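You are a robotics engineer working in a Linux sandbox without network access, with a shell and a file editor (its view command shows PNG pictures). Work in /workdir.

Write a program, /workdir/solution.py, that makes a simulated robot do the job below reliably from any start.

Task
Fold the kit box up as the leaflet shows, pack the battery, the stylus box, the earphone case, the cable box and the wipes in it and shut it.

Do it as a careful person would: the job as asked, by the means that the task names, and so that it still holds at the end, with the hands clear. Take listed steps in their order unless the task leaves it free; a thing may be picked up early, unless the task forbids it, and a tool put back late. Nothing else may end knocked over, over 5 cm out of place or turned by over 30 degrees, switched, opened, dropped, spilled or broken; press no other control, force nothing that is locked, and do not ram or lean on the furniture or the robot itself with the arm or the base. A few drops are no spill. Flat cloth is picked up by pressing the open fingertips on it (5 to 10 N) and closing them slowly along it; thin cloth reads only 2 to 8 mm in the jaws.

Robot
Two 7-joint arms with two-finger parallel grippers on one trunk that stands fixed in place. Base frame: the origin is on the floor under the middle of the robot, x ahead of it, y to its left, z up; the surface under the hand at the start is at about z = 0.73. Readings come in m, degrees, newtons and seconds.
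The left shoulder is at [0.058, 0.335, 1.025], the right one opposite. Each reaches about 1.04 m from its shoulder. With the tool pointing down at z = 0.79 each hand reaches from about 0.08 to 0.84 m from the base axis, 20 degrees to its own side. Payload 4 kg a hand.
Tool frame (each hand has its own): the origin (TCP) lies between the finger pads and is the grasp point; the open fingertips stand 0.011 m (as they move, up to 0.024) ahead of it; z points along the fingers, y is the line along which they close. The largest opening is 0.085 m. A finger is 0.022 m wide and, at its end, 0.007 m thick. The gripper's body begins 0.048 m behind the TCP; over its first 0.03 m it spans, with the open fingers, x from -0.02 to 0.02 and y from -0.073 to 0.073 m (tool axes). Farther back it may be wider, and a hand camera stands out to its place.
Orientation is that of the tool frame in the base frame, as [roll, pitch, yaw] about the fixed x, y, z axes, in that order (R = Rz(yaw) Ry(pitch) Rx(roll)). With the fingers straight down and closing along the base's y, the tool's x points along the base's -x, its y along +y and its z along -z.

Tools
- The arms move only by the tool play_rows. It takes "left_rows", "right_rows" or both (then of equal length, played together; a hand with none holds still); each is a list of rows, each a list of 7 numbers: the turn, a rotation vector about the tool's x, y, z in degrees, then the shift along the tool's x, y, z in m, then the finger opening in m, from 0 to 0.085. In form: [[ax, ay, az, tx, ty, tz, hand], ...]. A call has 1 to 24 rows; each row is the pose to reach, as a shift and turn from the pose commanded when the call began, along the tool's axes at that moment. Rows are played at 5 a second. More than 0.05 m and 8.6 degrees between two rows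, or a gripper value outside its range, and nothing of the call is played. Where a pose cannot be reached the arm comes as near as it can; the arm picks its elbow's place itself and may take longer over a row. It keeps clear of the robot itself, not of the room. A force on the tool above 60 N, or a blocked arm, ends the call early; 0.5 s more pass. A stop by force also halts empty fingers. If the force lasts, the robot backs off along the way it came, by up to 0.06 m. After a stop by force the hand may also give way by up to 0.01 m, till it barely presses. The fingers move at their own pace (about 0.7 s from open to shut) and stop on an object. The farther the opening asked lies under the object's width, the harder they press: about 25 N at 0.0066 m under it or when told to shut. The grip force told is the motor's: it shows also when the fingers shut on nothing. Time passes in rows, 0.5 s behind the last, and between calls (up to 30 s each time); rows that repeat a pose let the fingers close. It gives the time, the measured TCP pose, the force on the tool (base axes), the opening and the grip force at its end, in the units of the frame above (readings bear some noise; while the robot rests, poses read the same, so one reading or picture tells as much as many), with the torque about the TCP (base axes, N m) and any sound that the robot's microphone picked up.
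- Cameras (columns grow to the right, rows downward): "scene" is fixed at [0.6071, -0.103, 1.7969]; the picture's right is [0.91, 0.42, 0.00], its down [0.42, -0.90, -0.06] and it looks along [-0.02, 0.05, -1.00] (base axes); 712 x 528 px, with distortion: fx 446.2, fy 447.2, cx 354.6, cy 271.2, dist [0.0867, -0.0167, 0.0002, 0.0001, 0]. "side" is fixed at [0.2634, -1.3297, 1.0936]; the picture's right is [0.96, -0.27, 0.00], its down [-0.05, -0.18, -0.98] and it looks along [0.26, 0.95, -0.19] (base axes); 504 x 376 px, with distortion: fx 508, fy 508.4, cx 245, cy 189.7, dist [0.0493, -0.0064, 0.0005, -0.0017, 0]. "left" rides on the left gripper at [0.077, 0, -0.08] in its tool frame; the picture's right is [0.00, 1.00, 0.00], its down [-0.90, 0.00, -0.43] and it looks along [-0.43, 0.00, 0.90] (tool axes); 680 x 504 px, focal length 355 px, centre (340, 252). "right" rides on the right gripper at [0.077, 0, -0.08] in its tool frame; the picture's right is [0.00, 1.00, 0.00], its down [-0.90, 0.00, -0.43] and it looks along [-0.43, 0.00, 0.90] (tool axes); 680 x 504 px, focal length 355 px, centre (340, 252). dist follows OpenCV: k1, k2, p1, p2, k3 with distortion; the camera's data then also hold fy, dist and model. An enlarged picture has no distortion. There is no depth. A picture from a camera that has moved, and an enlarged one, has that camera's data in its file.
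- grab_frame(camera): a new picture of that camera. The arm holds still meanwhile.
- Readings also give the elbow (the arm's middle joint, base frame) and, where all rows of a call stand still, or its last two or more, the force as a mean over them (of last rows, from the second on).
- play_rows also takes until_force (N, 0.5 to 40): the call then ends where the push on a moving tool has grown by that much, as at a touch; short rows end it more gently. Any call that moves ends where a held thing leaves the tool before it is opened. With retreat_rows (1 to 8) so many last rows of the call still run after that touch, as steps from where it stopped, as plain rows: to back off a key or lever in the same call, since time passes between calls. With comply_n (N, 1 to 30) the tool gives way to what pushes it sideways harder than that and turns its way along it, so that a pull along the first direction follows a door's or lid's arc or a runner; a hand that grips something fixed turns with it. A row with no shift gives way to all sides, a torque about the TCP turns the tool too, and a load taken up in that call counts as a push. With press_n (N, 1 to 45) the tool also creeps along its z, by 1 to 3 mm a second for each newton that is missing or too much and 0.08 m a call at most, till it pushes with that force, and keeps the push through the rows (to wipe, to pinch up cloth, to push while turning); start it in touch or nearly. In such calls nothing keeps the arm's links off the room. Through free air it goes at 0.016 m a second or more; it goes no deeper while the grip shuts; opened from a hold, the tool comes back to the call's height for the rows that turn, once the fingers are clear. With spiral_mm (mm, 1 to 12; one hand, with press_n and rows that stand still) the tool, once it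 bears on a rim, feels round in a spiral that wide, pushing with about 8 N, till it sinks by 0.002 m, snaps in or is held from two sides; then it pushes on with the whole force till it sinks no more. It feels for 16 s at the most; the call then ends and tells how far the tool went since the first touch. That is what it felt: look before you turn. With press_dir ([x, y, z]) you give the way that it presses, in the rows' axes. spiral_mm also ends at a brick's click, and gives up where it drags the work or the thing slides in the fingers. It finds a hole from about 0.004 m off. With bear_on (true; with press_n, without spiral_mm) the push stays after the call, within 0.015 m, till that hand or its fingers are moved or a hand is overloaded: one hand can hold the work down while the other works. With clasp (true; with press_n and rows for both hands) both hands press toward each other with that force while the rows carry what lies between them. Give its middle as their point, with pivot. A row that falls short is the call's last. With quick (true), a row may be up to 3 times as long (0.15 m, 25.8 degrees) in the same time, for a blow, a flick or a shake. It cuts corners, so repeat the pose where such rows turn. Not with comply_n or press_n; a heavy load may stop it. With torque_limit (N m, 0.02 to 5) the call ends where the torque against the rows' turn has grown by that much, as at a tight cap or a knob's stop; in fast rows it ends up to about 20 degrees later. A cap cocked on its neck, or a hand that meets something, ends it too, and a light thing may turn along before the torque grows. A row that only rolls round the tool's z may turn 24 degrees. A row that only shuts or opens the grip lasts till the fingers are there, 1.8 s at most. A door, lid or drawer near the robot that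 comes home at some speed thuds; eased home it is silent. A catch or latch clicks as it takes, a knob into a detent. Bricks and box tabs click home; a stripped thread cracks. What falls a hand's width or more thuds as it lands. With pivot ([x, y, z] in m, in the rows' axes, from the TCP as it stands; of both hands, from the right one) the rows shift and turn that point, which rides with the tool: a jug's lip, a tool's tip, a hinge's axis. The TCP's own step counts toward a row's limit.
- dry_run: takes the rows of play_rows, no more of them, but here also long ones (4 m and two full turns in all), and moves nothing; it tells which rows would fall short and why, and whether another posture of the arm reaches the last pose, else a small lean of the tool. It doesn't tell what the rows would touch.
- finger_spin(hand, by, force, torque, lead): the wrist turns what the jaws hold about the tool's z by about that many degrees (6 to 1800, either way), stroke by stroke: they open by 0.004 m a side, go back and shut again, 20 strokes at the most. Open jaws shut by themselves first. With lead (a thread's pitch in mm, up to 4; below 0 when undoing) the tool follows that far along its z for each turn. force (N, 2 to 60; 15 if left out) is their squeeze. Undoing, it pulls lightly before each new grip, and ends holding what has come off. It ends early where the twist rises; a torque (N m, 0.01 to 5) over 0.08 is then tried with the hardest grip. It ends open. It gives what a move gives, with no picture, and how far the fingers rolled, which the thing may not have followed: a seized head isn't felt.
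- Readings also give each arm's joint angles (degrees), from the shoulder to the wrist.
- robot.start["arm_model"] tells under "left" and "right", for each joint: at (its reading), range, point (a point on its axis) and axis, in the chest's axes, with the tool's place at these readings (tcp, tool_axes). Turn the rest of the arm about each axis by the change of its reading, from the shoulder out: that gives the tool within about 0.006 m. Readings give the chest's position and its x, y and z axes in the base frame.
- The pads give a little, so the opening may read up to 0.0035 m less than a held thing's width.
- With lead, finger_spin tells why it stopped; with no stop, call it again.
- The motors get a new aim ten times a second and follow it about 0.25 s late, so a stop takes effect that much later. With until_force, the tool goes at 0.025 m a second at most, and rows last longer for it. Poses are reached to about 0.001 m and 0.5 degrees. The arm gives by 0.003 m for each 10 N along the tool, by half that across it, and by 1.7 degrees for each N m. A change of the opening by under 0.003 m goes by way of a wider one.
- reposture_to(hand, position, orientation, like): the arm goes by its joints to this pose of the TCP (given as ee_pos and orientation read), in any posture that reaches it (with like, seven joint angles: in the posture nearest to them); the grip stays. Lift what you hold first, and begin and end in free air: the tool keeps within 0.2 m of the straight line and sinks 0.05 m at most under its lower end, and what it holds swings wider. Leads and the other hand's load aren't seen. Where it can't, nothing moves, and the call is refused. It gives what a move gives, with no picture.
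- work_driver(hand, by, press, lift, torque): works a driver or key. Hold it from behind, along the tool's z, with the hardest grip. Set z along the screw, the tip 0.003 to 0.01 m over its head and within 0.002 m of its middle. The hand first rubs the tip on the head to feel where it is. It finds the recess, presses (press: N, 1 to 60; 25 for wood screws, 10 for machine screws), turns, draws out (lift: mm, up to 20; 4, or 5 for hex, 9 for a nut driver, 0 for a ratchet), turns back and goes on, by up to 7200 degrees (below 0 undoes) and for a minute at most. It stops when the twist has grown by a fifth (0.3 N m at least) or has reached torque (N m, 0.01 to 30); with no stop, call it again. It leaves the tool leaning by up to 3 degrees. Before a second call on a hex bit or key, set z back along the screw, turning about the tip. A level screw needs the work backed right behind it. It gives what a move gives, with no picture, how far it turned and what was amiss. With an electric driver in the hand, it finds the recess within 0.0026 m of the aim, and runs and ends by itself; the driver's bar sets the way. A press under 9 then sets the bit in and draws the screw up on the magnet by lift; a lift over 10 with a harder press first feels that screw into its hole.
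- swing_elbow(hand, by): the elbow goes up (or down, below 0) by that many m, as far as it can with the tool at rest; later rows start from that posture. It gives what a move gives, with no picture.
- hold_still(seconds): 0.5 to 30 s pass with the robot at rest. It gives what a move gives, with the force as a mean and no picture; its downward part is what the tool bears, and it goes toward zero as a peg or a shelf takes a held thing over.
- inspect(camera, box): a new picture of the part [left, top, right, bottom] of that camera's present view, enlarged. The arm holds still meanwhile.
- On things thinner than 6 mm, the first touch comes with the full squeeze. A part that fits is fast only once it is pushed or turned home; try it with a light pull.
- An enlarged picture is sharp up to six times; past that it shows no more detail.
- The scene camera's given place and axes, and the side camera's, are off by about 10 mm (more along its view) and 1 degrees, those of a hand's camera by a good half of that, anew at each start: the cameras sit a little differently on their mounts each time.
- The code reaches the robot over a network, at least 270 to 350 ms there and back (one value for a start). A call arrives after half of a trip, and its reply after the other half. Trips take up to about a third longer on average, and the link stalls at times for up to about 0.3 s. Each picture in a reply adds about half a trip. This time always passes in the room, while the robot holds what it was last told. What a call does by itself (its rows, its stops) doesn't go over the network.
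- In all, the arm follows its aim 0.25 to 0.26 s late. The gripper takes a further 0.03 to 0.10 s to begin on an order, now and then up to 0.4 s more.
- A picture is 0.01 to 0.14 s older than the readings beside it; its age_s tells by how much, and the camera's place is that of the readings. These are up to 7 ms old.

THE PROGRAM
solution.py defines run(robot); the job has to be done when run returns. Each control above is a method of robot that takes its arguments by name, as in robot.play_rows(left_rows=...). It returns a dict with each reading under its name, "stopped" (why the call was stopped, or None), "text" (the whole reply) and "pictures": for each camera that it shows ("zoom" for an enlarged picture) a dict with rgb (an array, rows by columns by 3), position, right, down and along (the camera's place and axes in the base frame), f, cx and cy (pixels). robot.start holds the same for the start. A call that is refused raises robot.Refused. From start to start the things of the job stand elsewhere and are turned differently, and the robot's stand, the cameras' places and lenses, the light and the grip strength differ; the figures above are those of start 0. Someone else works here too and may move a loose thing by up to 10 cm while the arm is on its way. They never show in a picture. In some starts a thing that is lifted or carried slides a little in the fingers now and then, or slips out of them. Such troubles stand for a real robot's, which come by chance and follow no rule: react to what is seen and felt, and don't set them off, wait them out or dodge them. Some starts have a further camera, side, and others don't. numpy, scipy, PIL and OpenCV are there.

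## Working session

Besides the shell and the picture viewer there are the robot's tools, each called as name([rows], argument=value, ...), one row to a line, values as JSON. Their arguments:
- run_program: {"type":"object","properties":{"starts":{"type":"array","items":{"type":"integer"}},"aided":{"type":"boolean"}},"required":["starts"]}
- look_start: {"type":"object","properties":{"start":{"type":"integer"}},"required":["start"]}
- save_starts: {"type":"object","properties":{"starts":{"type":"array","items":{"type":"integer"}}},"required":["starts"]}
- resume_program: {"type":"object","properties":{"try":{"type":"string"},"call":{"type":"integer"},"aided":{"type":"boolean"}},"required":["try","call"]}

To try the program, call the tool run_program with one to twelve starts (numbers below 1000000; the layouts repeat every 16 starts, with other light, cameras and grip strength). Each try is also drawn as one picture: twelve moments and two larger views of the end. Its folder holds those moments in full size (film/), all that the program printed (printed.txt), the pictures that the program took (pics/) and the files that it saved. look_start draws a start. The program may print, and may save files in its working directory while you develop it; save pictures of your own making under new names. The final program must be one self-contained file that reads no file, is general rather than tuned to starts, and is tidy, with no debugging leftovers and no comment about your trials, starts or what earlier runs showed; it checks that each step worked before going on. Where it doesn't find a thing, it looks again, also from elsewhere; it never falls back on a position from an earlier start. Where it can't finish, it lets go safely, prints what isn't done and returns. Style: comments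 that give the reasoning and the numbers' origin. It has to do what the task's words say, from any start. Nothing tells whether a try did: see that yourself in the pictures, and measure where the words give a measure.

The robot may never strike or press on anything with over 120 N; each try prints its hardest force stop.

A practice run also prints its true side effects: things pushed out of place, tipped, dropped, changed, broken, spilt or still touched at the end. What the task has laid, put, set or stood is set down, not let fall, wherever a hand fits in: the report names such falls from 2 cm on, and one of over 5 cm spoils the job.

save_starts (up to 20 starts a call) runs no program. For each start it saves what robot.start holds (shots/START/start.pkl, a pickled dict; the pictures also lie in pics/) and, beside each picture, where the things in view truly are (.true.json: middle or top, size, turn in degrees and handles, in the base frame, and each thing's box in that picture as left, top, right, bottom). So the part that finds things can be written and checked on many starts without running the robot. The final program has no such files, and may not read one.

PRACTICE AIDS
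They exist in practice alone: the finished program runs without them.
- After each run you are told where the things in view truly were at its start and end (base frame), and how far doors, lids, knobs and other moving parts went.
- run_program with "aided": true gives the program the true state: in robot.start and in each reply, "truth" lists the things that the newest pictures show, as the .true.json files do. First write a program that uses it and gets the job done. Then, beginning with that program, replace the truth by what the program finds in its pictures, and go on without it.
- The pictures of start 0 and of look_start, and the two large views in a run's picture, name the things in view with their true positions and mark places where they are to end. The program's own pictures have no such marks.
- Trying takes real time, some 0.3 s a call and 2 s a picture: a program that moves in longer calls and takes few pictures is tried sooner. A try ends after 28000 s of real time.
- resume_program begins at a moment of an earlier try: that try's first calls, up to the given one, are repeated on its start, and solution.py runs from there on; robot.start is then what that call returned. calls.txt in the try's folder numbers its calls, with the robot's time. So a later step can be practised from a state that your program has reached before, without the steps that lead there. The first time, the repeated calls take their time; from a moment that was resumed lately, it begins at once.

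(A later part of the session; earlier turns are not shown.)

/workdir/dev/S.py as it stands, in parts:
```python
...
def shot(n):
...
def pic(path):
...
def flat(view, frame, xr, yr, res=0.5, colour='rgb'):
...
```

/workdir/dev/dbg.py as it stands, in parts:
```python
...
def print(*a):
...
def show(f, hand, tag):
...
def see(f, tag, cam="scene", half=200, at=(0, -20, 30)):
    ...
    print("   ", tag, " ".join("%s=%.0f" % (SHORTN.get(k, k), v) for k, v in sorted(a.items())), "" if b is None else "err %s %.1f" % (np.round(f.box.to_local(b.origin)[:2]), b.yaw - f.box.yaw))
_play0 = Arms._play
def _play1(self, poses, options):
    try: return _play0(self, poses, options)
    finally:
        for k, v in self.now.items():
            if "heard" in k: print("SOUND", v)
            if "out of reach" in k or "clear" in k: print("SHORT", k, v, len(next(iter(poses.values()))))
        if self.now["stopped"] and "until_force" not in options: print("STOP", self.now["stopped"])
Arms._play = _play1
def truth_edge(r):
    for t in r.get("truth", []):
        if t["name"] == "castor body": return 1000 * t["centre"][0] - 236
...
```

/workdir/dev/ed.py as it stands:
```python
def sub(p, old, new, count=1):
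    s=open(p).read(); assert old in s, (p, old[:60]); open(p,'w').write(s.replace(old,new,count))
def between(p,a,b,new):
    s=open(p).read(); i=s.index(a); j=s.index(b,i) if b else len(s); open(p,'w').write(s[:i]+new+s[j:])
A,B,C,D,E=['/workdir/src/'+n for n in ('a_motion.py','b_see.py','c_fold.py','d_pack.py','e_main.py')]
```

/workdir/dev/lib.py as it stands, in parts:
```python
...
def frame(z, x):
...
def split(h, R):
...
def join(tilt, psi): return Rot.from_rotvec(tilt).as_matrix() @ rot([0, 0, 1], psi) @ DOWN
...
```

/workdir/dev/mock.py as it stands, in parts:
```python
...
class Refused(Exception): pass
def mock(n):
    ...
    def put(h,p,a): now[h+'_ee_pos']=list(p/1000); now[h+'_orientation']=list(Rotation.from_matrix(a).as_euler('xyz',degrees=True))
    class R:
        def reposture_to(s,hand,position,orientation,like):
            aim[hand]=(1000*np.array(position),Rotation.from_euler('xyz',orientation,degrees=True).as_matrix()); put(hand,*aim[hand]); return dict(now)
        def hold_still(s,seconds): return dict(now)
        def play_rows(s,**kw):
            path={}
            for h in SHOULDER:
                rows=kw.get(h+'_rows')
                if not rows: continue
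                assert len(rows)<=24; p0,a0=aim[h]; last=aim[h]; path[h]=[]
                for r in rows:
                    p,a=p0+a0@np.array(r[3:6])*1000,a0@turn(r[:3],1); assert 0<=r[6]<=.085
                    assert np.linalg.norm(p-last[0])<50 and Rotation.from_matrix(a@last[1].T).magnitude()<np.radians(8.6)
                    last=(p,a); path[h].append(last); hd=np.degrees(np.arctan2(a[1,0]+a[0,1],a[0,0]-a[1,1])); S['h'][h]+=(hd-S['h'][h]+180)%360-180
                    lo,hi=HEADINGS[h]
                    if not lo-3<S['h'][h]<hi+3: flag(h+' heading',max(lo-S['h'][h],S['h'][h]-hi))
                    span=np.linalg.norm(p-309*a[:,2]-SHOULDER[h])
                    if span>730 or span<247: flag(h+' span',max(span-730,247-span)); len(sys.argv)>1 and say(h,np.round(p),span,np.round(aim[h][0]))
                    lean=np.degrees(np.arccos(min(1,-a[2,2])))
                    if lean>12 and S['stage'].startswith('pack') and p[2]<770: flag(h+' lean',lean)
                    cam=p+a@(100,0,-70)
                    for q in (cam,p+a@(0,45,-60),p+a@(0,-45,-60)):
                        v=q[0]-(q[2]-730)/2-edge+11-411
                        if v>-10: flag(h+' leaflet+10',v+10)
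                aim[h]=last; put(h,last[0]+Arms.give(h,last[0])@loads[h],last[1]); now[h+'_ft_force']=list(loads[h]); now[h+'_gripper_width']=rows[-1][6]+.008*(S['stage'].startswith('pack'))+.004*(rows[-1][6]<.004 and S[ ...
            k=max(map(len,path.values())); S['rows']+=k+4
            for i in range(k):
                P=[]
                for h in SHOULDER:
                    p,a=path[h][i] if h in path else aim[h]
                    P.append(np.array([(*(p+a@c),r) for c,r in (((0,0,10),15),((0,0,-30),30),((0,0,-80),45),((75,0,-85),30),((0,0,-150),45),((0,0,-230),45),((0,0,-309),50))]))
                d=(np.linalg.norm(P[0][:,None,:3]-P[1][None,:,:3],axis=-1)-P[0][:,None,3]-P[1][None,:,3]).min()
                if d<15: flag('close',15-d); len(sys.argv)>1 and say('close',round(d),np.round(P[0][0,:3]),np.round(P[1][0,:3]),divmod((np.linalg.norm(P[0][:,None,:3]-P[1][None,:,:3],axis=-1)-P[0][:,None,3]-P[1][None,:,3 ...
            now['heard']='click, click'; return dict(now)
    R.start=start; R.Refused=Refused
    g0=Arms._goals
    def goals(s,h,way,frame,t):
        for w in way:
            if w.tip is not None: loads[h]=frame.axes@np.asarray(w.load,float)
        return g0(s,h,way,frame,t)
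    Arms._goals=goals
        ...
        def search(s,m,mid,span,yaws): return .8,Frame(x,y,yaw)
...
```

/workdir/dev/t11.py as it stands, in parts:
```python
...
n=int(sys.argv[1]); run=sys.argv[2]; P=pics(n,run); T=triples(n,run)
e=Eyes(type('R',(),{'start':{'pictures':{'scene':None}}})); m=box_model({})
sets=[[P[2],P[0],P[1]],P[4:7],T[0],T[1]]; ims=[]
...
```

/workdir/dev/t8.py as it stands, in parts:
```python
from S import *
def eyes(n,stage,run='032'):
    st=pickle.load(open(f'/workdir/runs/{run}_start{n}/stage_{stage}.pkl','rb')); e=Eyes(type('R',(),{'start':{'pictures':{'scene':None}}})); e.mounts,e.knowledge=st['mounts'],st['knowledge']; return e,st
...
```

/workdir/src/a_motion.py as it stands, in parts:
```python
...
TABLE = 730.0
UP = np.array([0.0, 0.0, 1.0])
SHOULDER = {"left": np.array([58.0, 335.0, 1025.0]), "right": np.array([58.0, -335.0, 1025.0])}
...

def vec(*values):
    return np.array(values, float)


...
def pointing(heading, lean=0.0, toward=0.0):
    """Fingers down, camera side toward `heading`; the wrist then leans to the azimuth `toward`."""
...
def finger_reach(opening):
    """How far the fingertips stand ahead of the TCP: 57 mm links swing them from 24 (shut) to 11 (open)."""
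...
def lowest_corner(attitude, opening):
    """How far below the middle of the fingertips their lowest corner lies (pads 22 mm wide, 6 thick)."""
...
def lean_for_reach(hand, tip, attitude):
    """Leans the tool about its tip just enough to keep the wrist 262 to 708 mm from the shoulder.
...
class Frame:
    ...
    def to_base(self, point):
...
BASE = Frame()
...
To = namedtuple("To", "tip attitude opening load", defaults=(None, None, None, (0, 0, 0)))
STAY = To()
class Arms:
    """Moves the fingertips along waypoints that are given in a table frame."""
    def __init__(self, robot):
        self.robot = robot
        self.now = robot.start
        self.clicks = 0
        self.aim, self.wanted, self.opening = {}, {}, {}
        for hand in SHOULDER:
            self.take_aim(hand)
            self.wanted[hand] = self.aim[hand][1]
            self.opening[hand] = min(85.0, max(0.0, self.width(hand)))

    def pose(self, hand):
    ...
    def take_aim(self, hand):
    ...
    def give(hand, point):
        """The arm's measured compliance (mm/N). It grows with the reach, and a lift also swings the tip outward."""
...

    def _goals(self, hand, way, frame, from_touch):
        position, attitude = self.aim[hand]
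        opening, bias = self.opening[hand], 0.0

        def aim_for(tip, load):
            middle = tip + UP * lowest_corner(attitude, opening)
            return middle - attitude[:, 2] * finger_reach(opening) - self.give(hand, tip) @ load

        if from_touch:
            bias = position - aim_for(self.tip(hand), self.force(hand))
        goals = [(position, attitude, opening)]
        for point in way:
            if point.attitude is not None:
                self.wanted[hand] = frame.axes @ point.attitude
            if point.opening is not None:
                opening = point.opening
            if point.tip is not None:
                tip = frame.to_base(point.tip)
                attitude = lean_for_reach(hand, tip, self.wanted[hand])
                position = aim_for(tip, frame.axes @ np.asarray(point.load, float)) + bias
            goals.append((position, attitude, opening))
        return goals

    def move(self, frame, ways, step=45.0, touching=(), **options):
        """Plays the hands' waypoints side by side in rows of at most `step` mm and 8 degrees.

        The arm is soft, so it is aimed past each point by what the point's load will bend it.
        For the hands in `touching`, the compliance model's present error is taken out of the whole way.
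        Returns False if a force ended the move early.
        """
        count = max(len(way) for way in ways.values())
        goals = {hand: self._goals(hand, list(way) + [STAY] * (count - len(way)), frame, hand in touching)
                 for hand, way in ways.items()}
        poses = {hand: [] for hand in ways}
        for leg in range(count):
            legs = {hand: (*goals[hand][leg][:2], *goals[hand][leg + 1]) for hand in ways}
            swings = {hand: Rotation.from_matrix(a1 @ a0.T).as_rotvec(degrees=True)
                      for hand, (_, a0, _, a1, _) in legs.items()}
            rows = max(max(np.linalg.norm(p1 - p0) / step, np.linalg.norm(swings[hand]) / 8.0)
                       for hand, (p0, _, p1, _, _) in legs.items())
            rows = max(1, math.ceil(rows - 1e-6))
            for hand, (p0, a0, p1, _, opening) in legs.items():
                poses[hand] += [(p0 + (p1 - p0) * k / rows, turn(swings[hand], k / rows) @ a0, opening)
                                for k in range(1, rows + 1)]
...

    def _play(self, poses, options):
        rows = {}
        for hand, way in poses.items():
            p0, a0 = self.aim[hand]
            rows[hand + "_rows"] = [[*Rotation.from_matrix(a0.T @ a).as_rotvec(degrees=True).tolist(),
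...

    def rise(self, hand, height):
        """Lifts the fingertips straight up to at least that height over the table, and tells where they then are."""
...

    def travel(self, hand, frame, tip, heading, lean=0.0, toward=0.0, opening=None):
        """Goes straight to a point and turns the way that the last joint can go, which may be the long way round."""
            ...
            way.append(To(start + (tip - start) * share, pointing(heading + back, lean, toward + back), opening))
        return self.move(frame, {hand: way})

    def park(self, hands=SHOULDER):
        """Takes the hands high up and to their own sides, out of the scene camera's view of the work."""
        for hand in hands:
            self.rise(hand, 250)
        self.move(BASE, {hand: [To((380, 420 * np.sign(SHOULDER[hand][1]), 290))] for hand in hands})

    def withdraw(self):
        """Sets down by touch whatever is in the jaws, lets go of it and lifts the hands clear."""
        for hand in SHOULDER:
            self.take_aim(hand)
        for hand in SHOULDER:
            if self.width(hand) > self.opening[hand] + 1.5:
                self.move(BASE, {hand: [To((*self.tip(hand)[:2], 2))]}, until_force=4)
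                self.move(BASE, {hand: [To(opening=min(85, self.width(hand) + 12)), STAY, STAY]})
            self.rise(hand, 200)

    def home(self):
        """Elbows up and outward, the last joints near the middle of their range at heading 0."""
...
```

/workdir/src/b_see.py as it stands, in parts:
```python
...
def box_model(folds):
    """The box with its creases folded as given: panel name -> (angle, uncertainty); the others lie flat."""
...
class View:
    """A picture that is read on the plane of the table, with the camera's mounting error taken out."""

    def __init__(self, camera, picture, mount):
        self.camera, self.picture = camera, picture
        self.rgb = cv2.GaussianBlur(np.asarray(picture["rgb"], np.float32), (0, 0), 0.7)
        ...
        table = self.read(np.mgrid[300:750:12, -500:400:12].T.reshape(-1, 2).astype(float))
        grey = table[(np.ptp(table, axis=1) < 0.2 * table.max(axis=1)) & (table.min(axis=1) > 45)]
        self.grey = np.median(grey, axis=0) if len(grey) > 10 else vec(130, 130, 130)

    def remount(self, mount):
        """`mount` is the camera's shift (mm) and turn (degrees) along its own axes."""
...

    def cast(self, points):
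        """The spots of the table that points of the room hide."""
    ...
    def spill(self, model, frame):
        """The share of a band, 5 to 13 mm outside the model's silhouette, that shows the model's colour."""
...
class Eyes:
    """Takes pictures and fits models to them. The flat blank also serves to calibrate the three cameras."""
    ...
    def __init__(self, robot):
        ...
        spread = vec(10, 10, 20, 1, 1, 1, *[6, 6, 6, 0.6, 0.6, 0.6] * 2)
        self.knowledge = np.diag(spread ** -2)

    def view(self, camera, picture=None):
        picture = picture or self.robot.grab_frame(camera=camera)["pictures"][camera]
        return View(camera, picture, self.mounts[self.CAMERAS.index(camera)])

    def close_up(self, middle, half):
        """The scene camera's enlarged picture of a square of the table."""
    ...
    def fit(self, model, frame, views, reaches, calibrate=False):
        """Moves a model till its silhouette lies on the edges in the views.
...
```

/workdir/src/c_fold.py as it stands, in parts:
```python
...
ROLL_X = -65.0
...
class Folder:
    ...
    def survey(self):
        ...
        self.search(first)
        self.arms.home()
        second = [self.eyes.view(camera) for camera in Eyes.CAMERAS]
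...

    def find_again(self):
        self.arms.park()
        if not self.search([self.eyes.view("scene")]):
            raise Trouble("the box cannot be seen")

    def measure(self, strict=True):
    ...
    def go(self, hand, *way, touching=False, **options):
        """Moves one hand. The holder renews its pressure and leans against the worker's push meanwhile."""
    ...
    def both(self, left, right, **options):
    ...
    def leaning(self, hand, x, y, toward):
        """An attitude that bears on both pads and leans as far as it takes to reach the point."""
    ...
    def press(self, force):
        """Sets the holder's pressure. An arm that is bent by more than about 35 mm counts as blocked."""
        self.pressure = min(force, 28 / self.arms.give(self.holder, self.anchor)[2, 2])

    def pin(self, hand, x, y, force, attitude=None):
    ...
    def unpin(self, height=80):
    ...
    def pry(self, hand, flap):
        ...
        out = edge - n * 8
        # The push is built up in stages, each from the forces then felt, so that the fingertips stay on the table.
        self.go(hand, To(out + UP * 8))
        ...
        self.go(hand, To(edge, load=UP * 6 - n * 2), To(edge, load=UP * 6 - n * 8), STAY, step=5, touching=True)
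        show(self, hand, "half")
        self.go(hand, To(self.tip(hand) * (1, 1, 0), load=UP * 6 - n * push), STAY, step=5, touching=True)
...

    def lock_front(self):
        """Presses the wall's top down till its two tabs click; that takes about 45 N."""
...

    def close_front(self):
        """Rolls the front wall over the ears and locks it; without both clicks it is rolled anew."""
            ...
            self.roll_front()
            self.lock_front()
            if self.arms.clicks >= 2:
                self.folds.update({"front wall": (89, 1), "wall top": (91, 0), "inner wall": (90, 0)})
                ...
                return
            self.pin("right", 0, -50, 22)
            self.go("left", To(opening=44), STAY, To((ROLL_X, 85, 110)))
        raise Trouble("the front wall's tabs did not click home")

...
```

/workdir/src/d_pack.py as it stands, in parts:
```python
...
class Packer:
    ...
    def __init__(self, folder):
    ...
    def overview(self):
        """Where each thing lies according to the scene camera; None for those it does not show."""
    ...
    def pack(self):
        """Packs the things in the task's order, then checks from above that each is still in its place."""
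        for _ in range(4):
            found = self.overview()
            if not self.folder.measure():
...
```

```bash
cd /workdir; cat > dev/x2.py <<'E'
def run(robot):
    a=Arms(robot); a.home(); a.park()
    def J(tag,h="left"): print(tag, np.round(a.tip(h)), np.round(a.now[h+"_joint angles"]), {k:v for k,v in a.now.items() if "reach" in k}, a.now["stopped"])
    J("park")
    for tip,hd,p in (((556,170,80),-192,0),((394,-212,80),-178,0),((253,14,80),-76,4),((499,-216,80),2,4),((300,0,80),-76,4)):
        a.travel("left",BASE,vec(*tip),hd,p,hd+180); J("at")
    r=robot.dry_run(left_rows=[[0,0,-100,0,0,0,.05],[0,0,-200,0,0,0,.05],[0,0,-300,0,0,0,.05]]); print({k:v for k,v in r.items() if k!="pictures"})
    r=robot.dry_run(left_rows=[[0,0,20,0,0,0,.05],[0,0,40,0.01,0,0,.05]]); print({k:v for k,v in r.items() if k!="pictures"})
    a.rise("left",150)
    for k in range(2):
        r=robot.play_rows(left_rows=[[0,0,-8*(i+1),0,0,0,.05] for i in range(20)]); a.now=r; J("turn"); print(r["left_orientation"], r["time"], r["text"][:400])
E
dev/mk x2
```

```text
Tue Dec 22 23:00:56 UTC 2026
```

run_program(starts=[19], aided=true)

```text
start 19: the program ran to its end; ended at 49 s after 13 calls; force stops 0; side effects: none; picture: runs/037_start19/film.png
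truly, at the start (base frame, m): kit box middle [0.402, -0.209, 0.731], turned -166.0 degrees; battery middle [0.549, 0.173, 0.739], turned -103.0 degrees; kit box inside top [0.402, -0.211, 0.733], turned -166.0 degrees; stylus box middle [0.253, 0.014, 0.738], turned -166.0 degrees; earphone case middle [0.331, 0.02, 0.739], turned 11.0 degrees; cable box middle [0.418, 0.169, 0.739], turned -90.0 degrees; wipes middle [0.529, 0.039, 0.738], turned 27.0 degrees; castor body middle [0.424, 0.267, 0.757], turned -90.0 degrees; body rest middle [0.43, 0.268, 0.745], turned -90.0 degrees; kit box left back ear middle [0.561, -0.271, 0.731], turned to 0.0 degrees (shut 90.0, open 0.0); kit box back wall middle [0.426, -0.306, 0.731], turned to -0.0 degrees (shut 90.0, open 0.0); kit box left lid wing middle [0.575, -0.368, 0.731], turned to 0.0 degrees (shut 90.0, open 0.0); kit box lid middle [0.449, -0.397, 0.731], turned to 0.0 degrees (shut 90.0, open 0.0); grey castor wheel middle [0.283, 0.208, 0.739], turned -90.0 degrees; kit box left side middle [0.537, -0.175, 0.731], turned to 0.0 degrees (shut 90.0, open 0.0); grey castor wheel middle [0.283, 0.292, 0.739], turned -90.0 degrees
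truly, at the end (base frame, m): kit box middle [0.402, -0.209, 0.731], turned -166.0 degrees; battery middle [0.549, 0.173, 0.739], turned -103.0 degrees; kit box inside top [0.402, -0.211, 0.733], turned -166.0 degrees; stylus box middle [0.253, 0.014, 0.738], turned -166.0 degrees; earphone case middle [0.331, 0.02, 0.739], turned 11.0 degrees; cable box middle [0.418, 0.169, 0.739], turned -90.0 degrees; wipes middle [0.529, 0.039, 0.738], turned 27.0 degrees; kit box inner wall middle [0.365, -0.063, 0.731], turned to 0.0 degrees (shut 90.0, open 0.0); kit box wall top middle [0.372, -0.088, 0.731], turned to -0.0 degrees (shut 90.0, open 0.0); kit box front wall middle [0.378, -0.113, 0.731], turned to -0.0 degrees (shut 90.0, open 0.0); kit box right front ear middle [0.242, -0.145, 0.731], turned to -0.0 degrees (shut 90.0, open 0.0); grey castor wheel middle [0.283, 0.208, 0.739], turned -90.0 degrees; kit box left front ear middle [0.512, -0.077, 0.731], turned to -0.0 degrees (shut 90.0, open 0.0); kit box right side middle [0.267, -0.243, 0.731], turned to 0.0 degrees (shut 90.0, open 0.0); kit box right lid wing middle [0.325, -0.431, 0.731], turned to 0.0 degrees (shut 90.0, open 0.0); kit box lid middle [0.449, -0.397, 0.731], turned to 0.0 degrees (shut 90.0, open 0.0)
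truly, parts that move: kit box left back ear turns from 90 (shut) to 0 (open) degrees: 0 at the start, 0 to 0 on the way, 0 at the end; kit box back wall turns from 90 (shut) to 0 (open) degrees: -0 at the start, -0 to -0 on the way, -0 at the end; kit box left lid wing turns from 90 (shut) to 0 (open) degrees: 0 at the start, 0 to 0 on the way, 0 at the end; kit box lid turns from 90 (shut) to 0 (open) degrees: 0 at the start, 0 to 0 on the way, 0 at the end; kit box left side turns from 90 (shut) to 0 (open) degrees: 0 at the start, 0 to 0 on the way, 0 at the end; kit box right side turns from 90 (shut) to 0 (open) degrees: 0 at the start, 0 to 0 on the way, 0 at the end; kit box front wall turns from 90 (shut) to 0 (open) degrees: -0 at the start, -0 to -0 on the way, -0 at the end; kit box right back ear turns from 90 (shut) to 0 (open) degrees: 0 at the start, 0 to 0 on the way, 0 at the end
```

```bash
cd /workdir; dev/last 40 | cut -c1-700; cut -c1-900 runs/035_start19/log.txt | sed -n '7,8p'
```

```text
== runs/037_start19
park [ 379.  419. 1023.] [-58.   8. -47. 103.   6.  72.   9.] {} None
at [556. 170. 810.] [-15.  64. -70.  86.  61.  74. 130.] {} None
at [ 395. -212.  810.] [ 38.  69. -62.  56.  56.  81.  92.] {} None
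at [253.  14. 810.] [ 24.  36. -46. 121.  43.  36. -24.] {} None
at [ 499. -217.  808.] [ 47.  67. -23.  37.  25.  77. -64.] {} None
at [302.   1. 809.] [ 22.  38. -45. 115.  42.  39. -16.] {} None
{'stopped': None, 'text': "left hand would fall short: row 3 (row 3: the arm would meet the robot's body; short by 0.001 m and 46.0 degrees; another posture of the arm reaches the last pose)", 'left h
{'stopped': None, 'text': 'every row is in reach', 'every row is in reach': '', 'truth': [{'name': 'kit box', 'centre': [0.402, -0.209, 0.731], 'size': [0.233, 0.153, 0.003], 'yaw': -166.0, 'tilt': 0,
turn [302.   1. 870.] [  44.   23.  -11.  111.    4.   44. -141.] {} None
[178.8, 3.7, 84.1] 45.9 time: 45.9
left_ee_pos: [0.3021, 0.0027, 0.8923]
left_orientation: [178.8, 3.7, 84.1]
left_ft_force: [-0.4, 0.5, 1.1]
left_wrist_torque: [0.02, -0.01, 0.0]
left_gripper_width: 0.0504
left_finger_force: 0.1
left_joint angles: [43.9, 22.6, -10.8, 110.6, 3.7, 43.6, -140.6]
left_elbow: [0.1781, 0.2218, 1.4141]
right_ee_pos: [0.3785, -0.4187, 1.0314]
right_orientation: [-179.8, 0.1, -0.1]
right_ft_forc
turn [302.   0. 869.] [ 100.   39.   74.  112.  -47.   61. -175.] {'left hand out of reach, approached as far as the arm can': "row 12 (row 12: the arm would meet the robot's body; short by 0.001 m an
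[-176.3, 1.6, 169.6] 49.2 time: 49.2
left_ee_pos: [0.302, 0.0019, 0.8923]
left_orientation: [-176.3, 1.6, 169.6]
left_ft_force: [0.2, -0.4, 0.3]
left_wrist_torque: [-0.02, 0.02, 0.02]
left_gripper_width: 0.0504
left_finger_force: 0.0
left_joint angles: [100.2, 38.8, 74.0, 112.5, -47.0, 61.4, -175.0]
left_elbow: [0.0229, 0.0621, 1.3493]
left hand out of reach, approached as far as the arm can: row 12 (row 12: the arm would cut: runs/035_start19/log.txt: No such file or directory
```

```bash
cd /workdir; ls runs | tail -4; grep -h SHORT runs/*/log.txt | sed 's/out of reach, approached as far as the arm can//' | cut -c1-170 | sort | uniq -c | sort -rn | head -20; ls runs/035* runs/036* 2>/dev/null | head
```

```text
034_start29
034_start30
034_start31
037_start19
      4 SHORT ['left hand : row 1 (row 1: joint 6, 7 at its end (1 is at the shoulder); short by 0.019 m and 7.0 degrees)']
      3 SHORT ['left hand : row 1 (row 1: joint 6, 7 at its end (1 is at the shoulder); short by 0.018 m and 7.0 degrees)']
      2 SHORT ['left hand : row 2 (row 2: joint 6, 7 at its end (1 is at the shoulder); short by 0.011 m and 0.0 degrees)']
      2 SHORT ['left hand : row 1 (row 1: joint 6, 7 at its end (1 is at the shoulder); short by 0.007 m and 3.0 degrees)']
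      1 SHORT left hand  row 8 (row 8: joint 7 at its end (1 is at the shoulder); short by 0.016 m and 4.0 degrees) 10
      1 SHORT left hand  row 1 (row 1: joint 7 at its end (1 is at the shoulder); short by 0.021 m and 7.0 degrees) 3
      1 SHORT left hand  row 1 (row 1: joint 7 at its end (1 is at the shoulder); short by 0.01 m and 1.0 degrees) 5
      1 SHORT left hand  row 1 (row 1: joint 7 at its end (1 is at the shoulder); short by 0.005 m and 0.0 degrees) 1
      1 SHORT ['right hand : row 5 (row 5: the arm would meet the other arm; short by 0.023 m and 7.0 degrees)']
      1 SHORT ['right hand : row 3 (row 3: the arm would meet the other arm; short by 0.019 m and 3.0 degrees)']
      1 SHORT ['right hand : row 1 (row 1: the arm would meet the other arm; short by 0.019 m and 3.0 degrees)']
      1 SHORT ['right hand : row 1 (row 1: the arm would meet the other arm; short by 0.011 m and 2.0 degrees)']
      1 SHORT ['left hand : row 7 (row 7: joint 6, 7 at its end (1 is at the shoulder); short by 0.009 m and 4.0 degrees)']
      1 SHORT ['left hand : row 2 (row 2: joint 6, 7 at its end (1 is at the shoulder); short by 0.015 m and 7.0 degrees)']
      1 SHORT ['left hand : row 2 (row 2: joint 6, 7 at its end (1 is at the shoulder); short by 0.0 m and 0.0 degrees)']
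      1 SHORT ['left hand : row 1 (row 1: joint 6, 7 at its end (1 is at the shoulder); short by 0.023 m and 8.0 degrees)']
      1 SHORT ['left hand : row 1 (row 1: joint 6, 7 at its end (1 is at the shoulder); short by 0.022 m and 7.0 degrees)']
      1 SHORT ['left hand : row 1 (row 1: joint 6, 7 at its end (1 is at the shoulder); short by 0.021 m and 8.0 degrees)']
      1 SHORT ['left hand : row 1 (row 1: joint 6, 7 at its end (1 is at the shoulder); short by 0.021 m and 7.0 degrees)']
      1 SHORT ['left hand : row 1 (row 1: joint 6, 7 at its end (1 is at the shoulder); short by 0.02 m and 7.0 degrees)']
```

```bash
cd /workdir/dev; python3 - <<'E'
from ed import *
# colour cast
sub(B,'''    def __init__(self, camera, picture, mount):
''','''    def __init__(self, camera, picture, mount, grey=None):
        """`grey` is the table's colour in an earlier picture of this camera; each camera has its own cast."""
''')
between(B,"        grey = table[(np.ptp","    def remount(",'''        table = table[table.min(axis=1) > 45]
        if grey is None:
            # In a wide view, card and floor are warmer than the table, and under a tenth of it is cooler.
            by_warmth = table[np.argsort((table[:, 0] - table[:, 2]) / table.sum(axis=1))]
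            grey = np.median(by_warmth[len(table) // 10:len(table) // 5], axis=0)
        table = table[np.ptp(table / grey, axis=1) < 0.13 * (table / grey).max(axis=1)]
        self.grey = np.median(table, axis=0) if len(table) > 10 else grey

''')
sub(B,'''        self.knowledge = np.diag(spread ** -2)
''','''        self.knowledge = np.diag(spread ** -2)
        self.greys = {camera: View(camera, robot.start["pictures"][camera], np.zeros(6)).grey for camera in self.CAMERAS}
''')
sub(B,"self.mounts[self.CAMERAS.index(camera)])\n\n    def close_up","self.mounts[self.CAMERAS.index(camera)], self.greys[camera])\n\n    def close_up")

# motion
sub(A,'''def vec(*values):''','''class OutOfReach(Trouble):
    """A hand stopped well short of its place."""


def vec(*values):''')
sub(A,"    def _goals(self, hand, way, frame, from_touch):","    def _goals(self, hand, way, frame, from_touch, bend):")
between(A,"        def aim_for(tip, load):","        goals = [(position","""        def tcp_for(tip):
            return tip + UP * lowest_corner(attitude, opening) - attitude[:, 2] * finger_reach(opening)

        if from_touch:
            bias = position - tcp_for(self.tip(hand)) + self.give(hand, self.tip(hand)) @ self.force(hand)
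""")
sub(A,"                position = aim_for(tip, frame.axes @ np.asarray(point.load, float)) + bias\n",
"""                past = bias - self.give(hand, tip) @ frame.axes @ np.asarray(point.load, float)
                position = tcp_for(tip) + past * bend / max(bend, np.linalg.norm(past))
""")
sub(A,"def move(self, frame, ways, step=45.0, touching=(), **options):","def move(self, frame, ways, step=45.0, touching=(), bend=29.0, **options):")
sub(A,"""        The arm is soft, so it is aimed past each point by what the point's load will bend it.
""","""        The arm is soft, so it is aimed past each point by what the point's load will bend it, but by no more
        than `bend`: stretched out, an arm that stays over 30 mm from its aim counts as blocked.
""")
sub(A,"frame, hand in touching)\n","frame, hand in touching, bend)\n")
between(A,"        for hand, way in poses.items():\n            self.aim[hand], self.opening[hand] = way[-1]","    def rise(",'''        # A row that falls short is the call's last. After that or a stop, rows count from where the hand has got to.
        short = {key.split()[0]: int(re.search(r"\\d+", text)[0]) for key, text in self.now.items() if "out of reach" in key}
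        for hand, way in poses.items():
            *self.aim[hand], self.opening[hand] = way[min(short.values(), default=0) - 1]
        for hand in SHOULDER if self.now["stopped"] else short:
            self.take_aim(hand)
        for hand in short:
            self.wanted[hand] = self.aim[hand][1]
        if short and any(np.linalg.norm(self.aim[hand][0] - way[-1][0]) > 20 for hand, way in poses.items()):
            raise OutOfReach(f"the {' and '.join(short)} hand cannot reach its place")
        return not self.now["stopped"]

''')
sub(A,'''        return self.move(frame, {hand: way})

''','''        try:
            return self.move(frame, {hand: way})
        except OutOfReach:
            # The elbow has drifted till a joint came to its end. High above the things, the arm takes a fresh posture.
            goal = frame.to_base(tip)
            self.reposture(hand, vec(*goal[:2], TABLE + self.rise(hand, 220)[2]), frame.axes @ way[-1].attitude)
            return self.move(frame, {hand: way[-1:]})

    def reposture(self, hand, tip, attitude):
        """Goes by the joints to a posture with the elbow up and outward, and the last joint far from its ends."""
        reachable = lean_for_reach(hand, tip, attitude)
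        self.now = self.robot.reposture_to(
            hand=hand, position=((tip - reachable[:, 2] * finger_reach(self.opening[hand])) / 1000).tolist(),
            orientation=Rotation.from_matrix(reachable).as_euler("xyz", degrees=True).tolist(), like=[-20, 23, -54, 98, 19, 70, -38])
        self.take_aim(hand)
        self.wanted[hand] = attitude

''')
between(A,"    def home(",None,'''    def home(self, aside):
        for hand, side in (("left", 1), ("right", -1)):
            self.reposture(hand, vec(400, aside * side, TABLE + 280), pointing(0))
''')
sub(A,'''        for hand in SHOULDER:
            self.take_aim(hand)
        for hand in SHOULDER:
            if self.width''','''        for hand in SHOULDER:
            self.wanted[hand] = self.aim[hand][1]
            if self.width''')
sub(C,"self.arms.home()","self.arms.home(250)")
sub(D,'''        for _ in range(4):
            found = self.overview()''','''        self.arms.park()
        self.arms.home(420)
        for _ in range(4):
            found = self.overview()''')

# pry
between(C,"        # The push is built up in stages","        show(self, hand, \"half\")",'''        # The second half of the push is set from the forces then felt, so that the fingertips stay on the table.
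        self.go(hand, To(out + UP * 8))
        self.go(hand, To(out, load=UP * 7), To(edge, load=UP * 8 - n * 2), To(edge, load=UP * 9 - n * 9), STAY, step=5)
''')
sub(C,'''        """Sets the holder's pressure. An arm that is bent by more than about 35 mm counts as blocked."""''','''        """Sets the holder's pressure, as far as the arm can bear it without counting as blocked."""''')
sub(C,"28 / self.arms.give","26 / self.arms.give")

# front wall
between(C,"    def lock_front(self)","    def close_front(",'''    def flatten_front(self):
        """The right jaws reach below the rolled wall's free edge; from there they have the leverage to press it flat."""
        def straddle(outer, z, opening):
            return To((-ROLL_X, outer - opening / 2, z), pointing(0), opening)

        self.unpin()
        self.go("right", To((-ROLL_X, 0, 80), pointing(0), 56), straddle(86, 80, 56), straddle(86, 50, 56))
        self.go("right", straddle(86, 9, 56), step=20)
        self.go("right", straddle(83, 9, 44), straddle(82, 9, 30), straddle(81, 9, 16), straddle(74, 9, 0), STAY, STAY, step=8)
        show(self, "right", "flat"); show(self, "left", "   "); see(self, "flat")
        self.go("left", To(opening=20), STAY, To((ROLL_X, 73, 14)), To(opening=0), STAY, STAY, step=15)
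        show(self, "right", "both"); show(self, "left", "   "); see(self, "both")
        middle = self.tip("right")[1]
        self.go("right", To(opening=30), STAY, To((-ROLL_X, middle, 75)), To((-ROLL_X, middle - 20, 80), pointing(90, 12, -90), 0))
        return middle

    def lock_front(self, middle):
        """Presses on the wall's top, which lies at Y = `middle`, till its two tabs click; that takes about 45 N."""
        top = vec(-ROLL_X, middle - 1, 48)
        self.go("right", To(top + UP * 20), To(top + UP * 6), To(top, load=UP * 15), STAY, step=15)
        show(self, "right", "on")
        for force in (46, 52, 55):
            if self.arms.clicks >= 2 or self.tip("right")[2] < 35:
                break
            self.both([To(self.tip("left") - UP * 2, load=UP * 8), STAY, STAY, STAY],
                      [To((*top[:2], self.tip("right")[2] - 2), load=UP * force), STAY, STAY, STAY], step=5, touching=SHOULDER, bend=45)
            show(self, "right", "top"); show(self, "left", "   ")
        self.go("right", To(top + UP * 6), To(top + UP * 60), step=12)
        see(self, "locked")

''')
sub(C,"            self.lock_front()\n","            self.lock_front(self.flatten_front())\n")
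sub(C,'self.pin("right", 0, -50, 22)','self.pin("right", 0, -50, 22, self.leaning("right", 0, -50, -90))')
sub(C,'self.go("left", To(opening=44), STAY, To((ROLL_X, 85, 110)))','self.go("left", To(opening=44), STAY, To((ROLL_X, 85, 110)))')

# debug: joints and bends
sub('dbg.py',"    finally:\n","""    finally:
        _jl.write("%.1f %s %s\\n" % (self.now["time"], np.round(self.now["left_joint angles"]), np.round(self.now["right_joint angles"]))); _jl.flush()
        for h, w in poses.items():
            d = np.linalg.norm(w[-1][0] - self.pose(h)[0])
            if d > 27: _jl.write("   bend %s %.1f %s\\n" % (h, d, self.now["stopped"]))
""")
sub('dbg.py','_play0 = Arms._play','_jl = open("joints.txt", "w")\n_play0 = Arms._play')
sub('mock.py','def goals(s,h,way,frame,t):','def goals(s,h,way,frame,t,b):')
sub('mock.py','return g0(s,h,way,frame,t)','return g0(s,h,way,frame,t,b)')
sub('mock.py',"put(hand,*aim[hand]); return dict(now)","put(hand,*aim[hand]); S['h'][hand]=0; return dict(now)")
sub('mock.py',"now['heard']='click, click'; return","now['heard']='click, click' if max(l[2] for l in loads.values())>44 else ''; return")
sub('t8.py',"e=Eyes(type('R',(),{'start':{'pictures':{'scene':None}}}))","e=fresh(n,run)")
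sub('t8.py',"def eyes(","def fresh(n,run): return Eyes(type('R',(),{'start':{'pictures':{c:pic(f'/workdir/runs/{run}_start{n}/pics/000_{c}.png') for c in Eyes.CAMERAS}}}))\ndef eyes(")
sub('t11.py',"e=Eyes(type('R',(),{'start':{'pictures':{'scene':None}}}))","e=fresh(n,run)")
E
./mk full; python3 mock.py | cut -c1-150; python3 t11.py 25 034
```

```text
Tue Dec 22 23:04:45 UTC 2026
0 The box is folded, packed and shut. 431s crease the lid close 10
1 The box is folded, packed and shut. 445s crease the lid close 4
2 The box is folded, packed and shut. 442s crease the lid close 9
3 The box is folded, packed and shut. 437s crease the lid close 9
4 The box is folded, packed and shut. 425s crease the lid close 9
5 The box is folded, packed and shut. 418s crease the lid close 10
6 The box is folded, packed and shut. 418s crease the lid close 9
7 The box is folded, packed and shut. 418s crease the lid close 9
8 The box is folded, packed and shut. 417s crease the lid close 9
9 The box is folded, packed and shut. 421s crease the lid close 10
10 The box is folded, packed and shut. 422s crease the lid close 9
11 The box is folded, packed and shut. 419s crease the lid close 9
12 The box is folded, packed and shut. 440s pack the thing left lean 20
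13 The box is folded, packed and shut. 431s crease the lid close 10
14 The box is folded, packed and shut. 435s crease the lid close 10
15 The box is folded, packed and shut. 417s crease the lid close 9
scene [ 528.7 -107.9  730. ] -4.253487047793303
0 [ 533.  -107.4  730. ] -3.7 1664 [ -3.    3.3  16.6   0.1  -0.3   0.5   0.5  -2.2   0.3   0.1  -0.2  -0.4   0.6   6.6 -12.5  -0.    0.1   0.1] [437, 138, 345]
scene [ 532.8 -107.4  730. ] -3.699649914513669
1 [ 530.8 -107.4  730. ] -4.2 1106 [ -2.5   2.1  17.1   0.1  -0.3   0.1   2.1  -5.2   2.7   0.5   0.2  -0.6   2.5   5.1 -13.2  -0.    0.4  -0.3] [469, 69, 154]
2 [ 530.8 -107.6  730. ] -4.2 851 [ -2.6   1.7  17.3   0.2  -0.2   0.    0.9  -2.6   1.5   0.2   0.   -0.6   2.6   5.8 -13.2  -0.1   0.4  -0.4] [343, 131, 139]
3 [ 530.9 -107.7  730. ] -4.1 757 [ -2.3   1.6  17.4   0.2  -0.2   0.1   0.2  -3.6   0.6   0.3  -0.1  -0.7   3.7   5.4 -13.2  -0.1   0.5  -0.3] [446, 128, 109]
```

```bash
cd /workdir/dev; cat > t13.py <<'E'
from S import *
import os
out=[]
for n in sorted(int(d) for d in os.listdir('/workdir/shots'))[int(sys.argv[1])::2]:
    s,T=shot(n); b=T['kit box']; e=Eyes(type('R',(),{'start':s})); m=box_model({})
    vs=[e.view(c,s['pictures'][c]) for c in Eyes.CAMERAS]
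    sc,f=vs[0].search(m,vec(500,-120),vec(280,330),range(-48,49,3)); f,sup0=e.fit(m,f,vs[:1],(12,5)); f,sup=e.fit(m,f,vs,(30,12,5,3),calibrate=True)
    z=np.abs(e.mounts.ravel()/vec(10,10,20,1,1,1,*[6,6,6,.6,.6,.6]*2)).max()
    out.append('%d:%.2f/%.0f e%.0f z%.1f s%.2f'%(n,sc,sup0,np.linalg.norm(f.origin[:2]-1000*np.array(b['centre'][:2])),z,max(v.spill(m,f) for v in vs)))
print(' | '.join(out))
E
export OMP_NUM_THREADS=1; python3 t13.py 0 & python3 t13.py 1; wait
```

```text
1:0.91/542 e6 z1.8 s0.00 | 3:0.96/540 e3 z1.2 s0.00 | 5:0.81/367 e3 z0.8 s0.00 | 7:0.85/417 e7 z1.2 s0.00 | 9:0.79/409 e4 z1.7 s0.00 | 11:0.98/427 e3 z0.9 s0.00 | 13:0.92/538 e2 z1.3 s0.00 | 15:0.95/457 e3 z1.0 s0.00 | 100:0.95/625 e1 z0.6 s0.00 | 102:0.85/634 e3 z0.7 s0.00 | 104:0.83/381 e3 z1.5 s0.00 | 106:0.95/397 e6 z1.1 s0.00 | 108:0.73/592 e4 z1.5 s0.00 | 110:0.79/561 e3 z0.8 s0.00 | 112:0.96/559 e3 z0.9 s0.01 | 114:0.67/421 e3 z1.6 s0.00 | 116:0.88/424 e4 z1.3 s0.00 | 118:0.98/626 e4 z0.6 s0.00 | 120:0.96/497 e1 z0.8 s0.00 | 122:0.91/369 e14 z6.3 s0.09 | 124:0.55/32 e23 z0.0 s0.28 | 126:0.71/313 e2 z1.3 s0.00 | 128:0.66/368 e3 z1.3 s0.00 | 130:0.83/397 e4 z1.7 s0.00 | 132:0.90/197 e13 z0.9 s0.00 | 134:0.86/409 e8 z1.2 s0.00 | 136:0.60/490 e3 z1.2 s0.00 | 138:0.90/524 e3 z0.6 s0.00
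0:0.95/510 e4 z0.7 s0.00 | 2:0.84/438 e3 z1.2 s0.00 | 4:0.92/436 e2 z1.8 s0.00 | 6:0.70/547 e3 z1.4 s0.00 | 8:0.91/458 e4 z1.3 s0.00 | 10:0.94/406 e5 z0.6 s0.00 | 12:0.87/516 e4 z1.1 s0.00 | 14:0.75/522 e6 z1.1 s0.00 | 25:0.86/445 e2 z2.1 s0.00 | 101:0.93/610 e3 z0.9 s0.00 | 103:0.95/597 e4 z0.8 s0.00 | 105:0.86/407 e6 z1.7 s0.00 | 107:0.98/630 e7 z1.9 s0.00 | 109:0.92/493 e9 z2.3 s0.13 | 111:0.96/554 e4 z1.0 s0.00 | 113:0.89/569 e6 z1.4 s0.00 | 115:0.97/616 e4 z0.9 s0.00 | 117:0.89/548 e6 z1.1 s0.00 | 119:0.82/403 e5 z1.4 s0.00 | 121:0.72/535 e5 z1.8 s0.00 | 123:0.74/462 e1 z0.8 s0.00 | 125:0.88/385 e6 z1.1 s0.00 | 127:0.88/593 e3 z0.9 s0.00 | 129:0.90/723 e2 z1.6 s0.00 | 131:0.97/483 e1 z1.8 s0.00 | 133:0.59/743 e3 z0.9 s0.00 | 135:0.93/446 e2 z1.0 s0.00 | 137:0.89/612 e5 z1.2 s0.00
```

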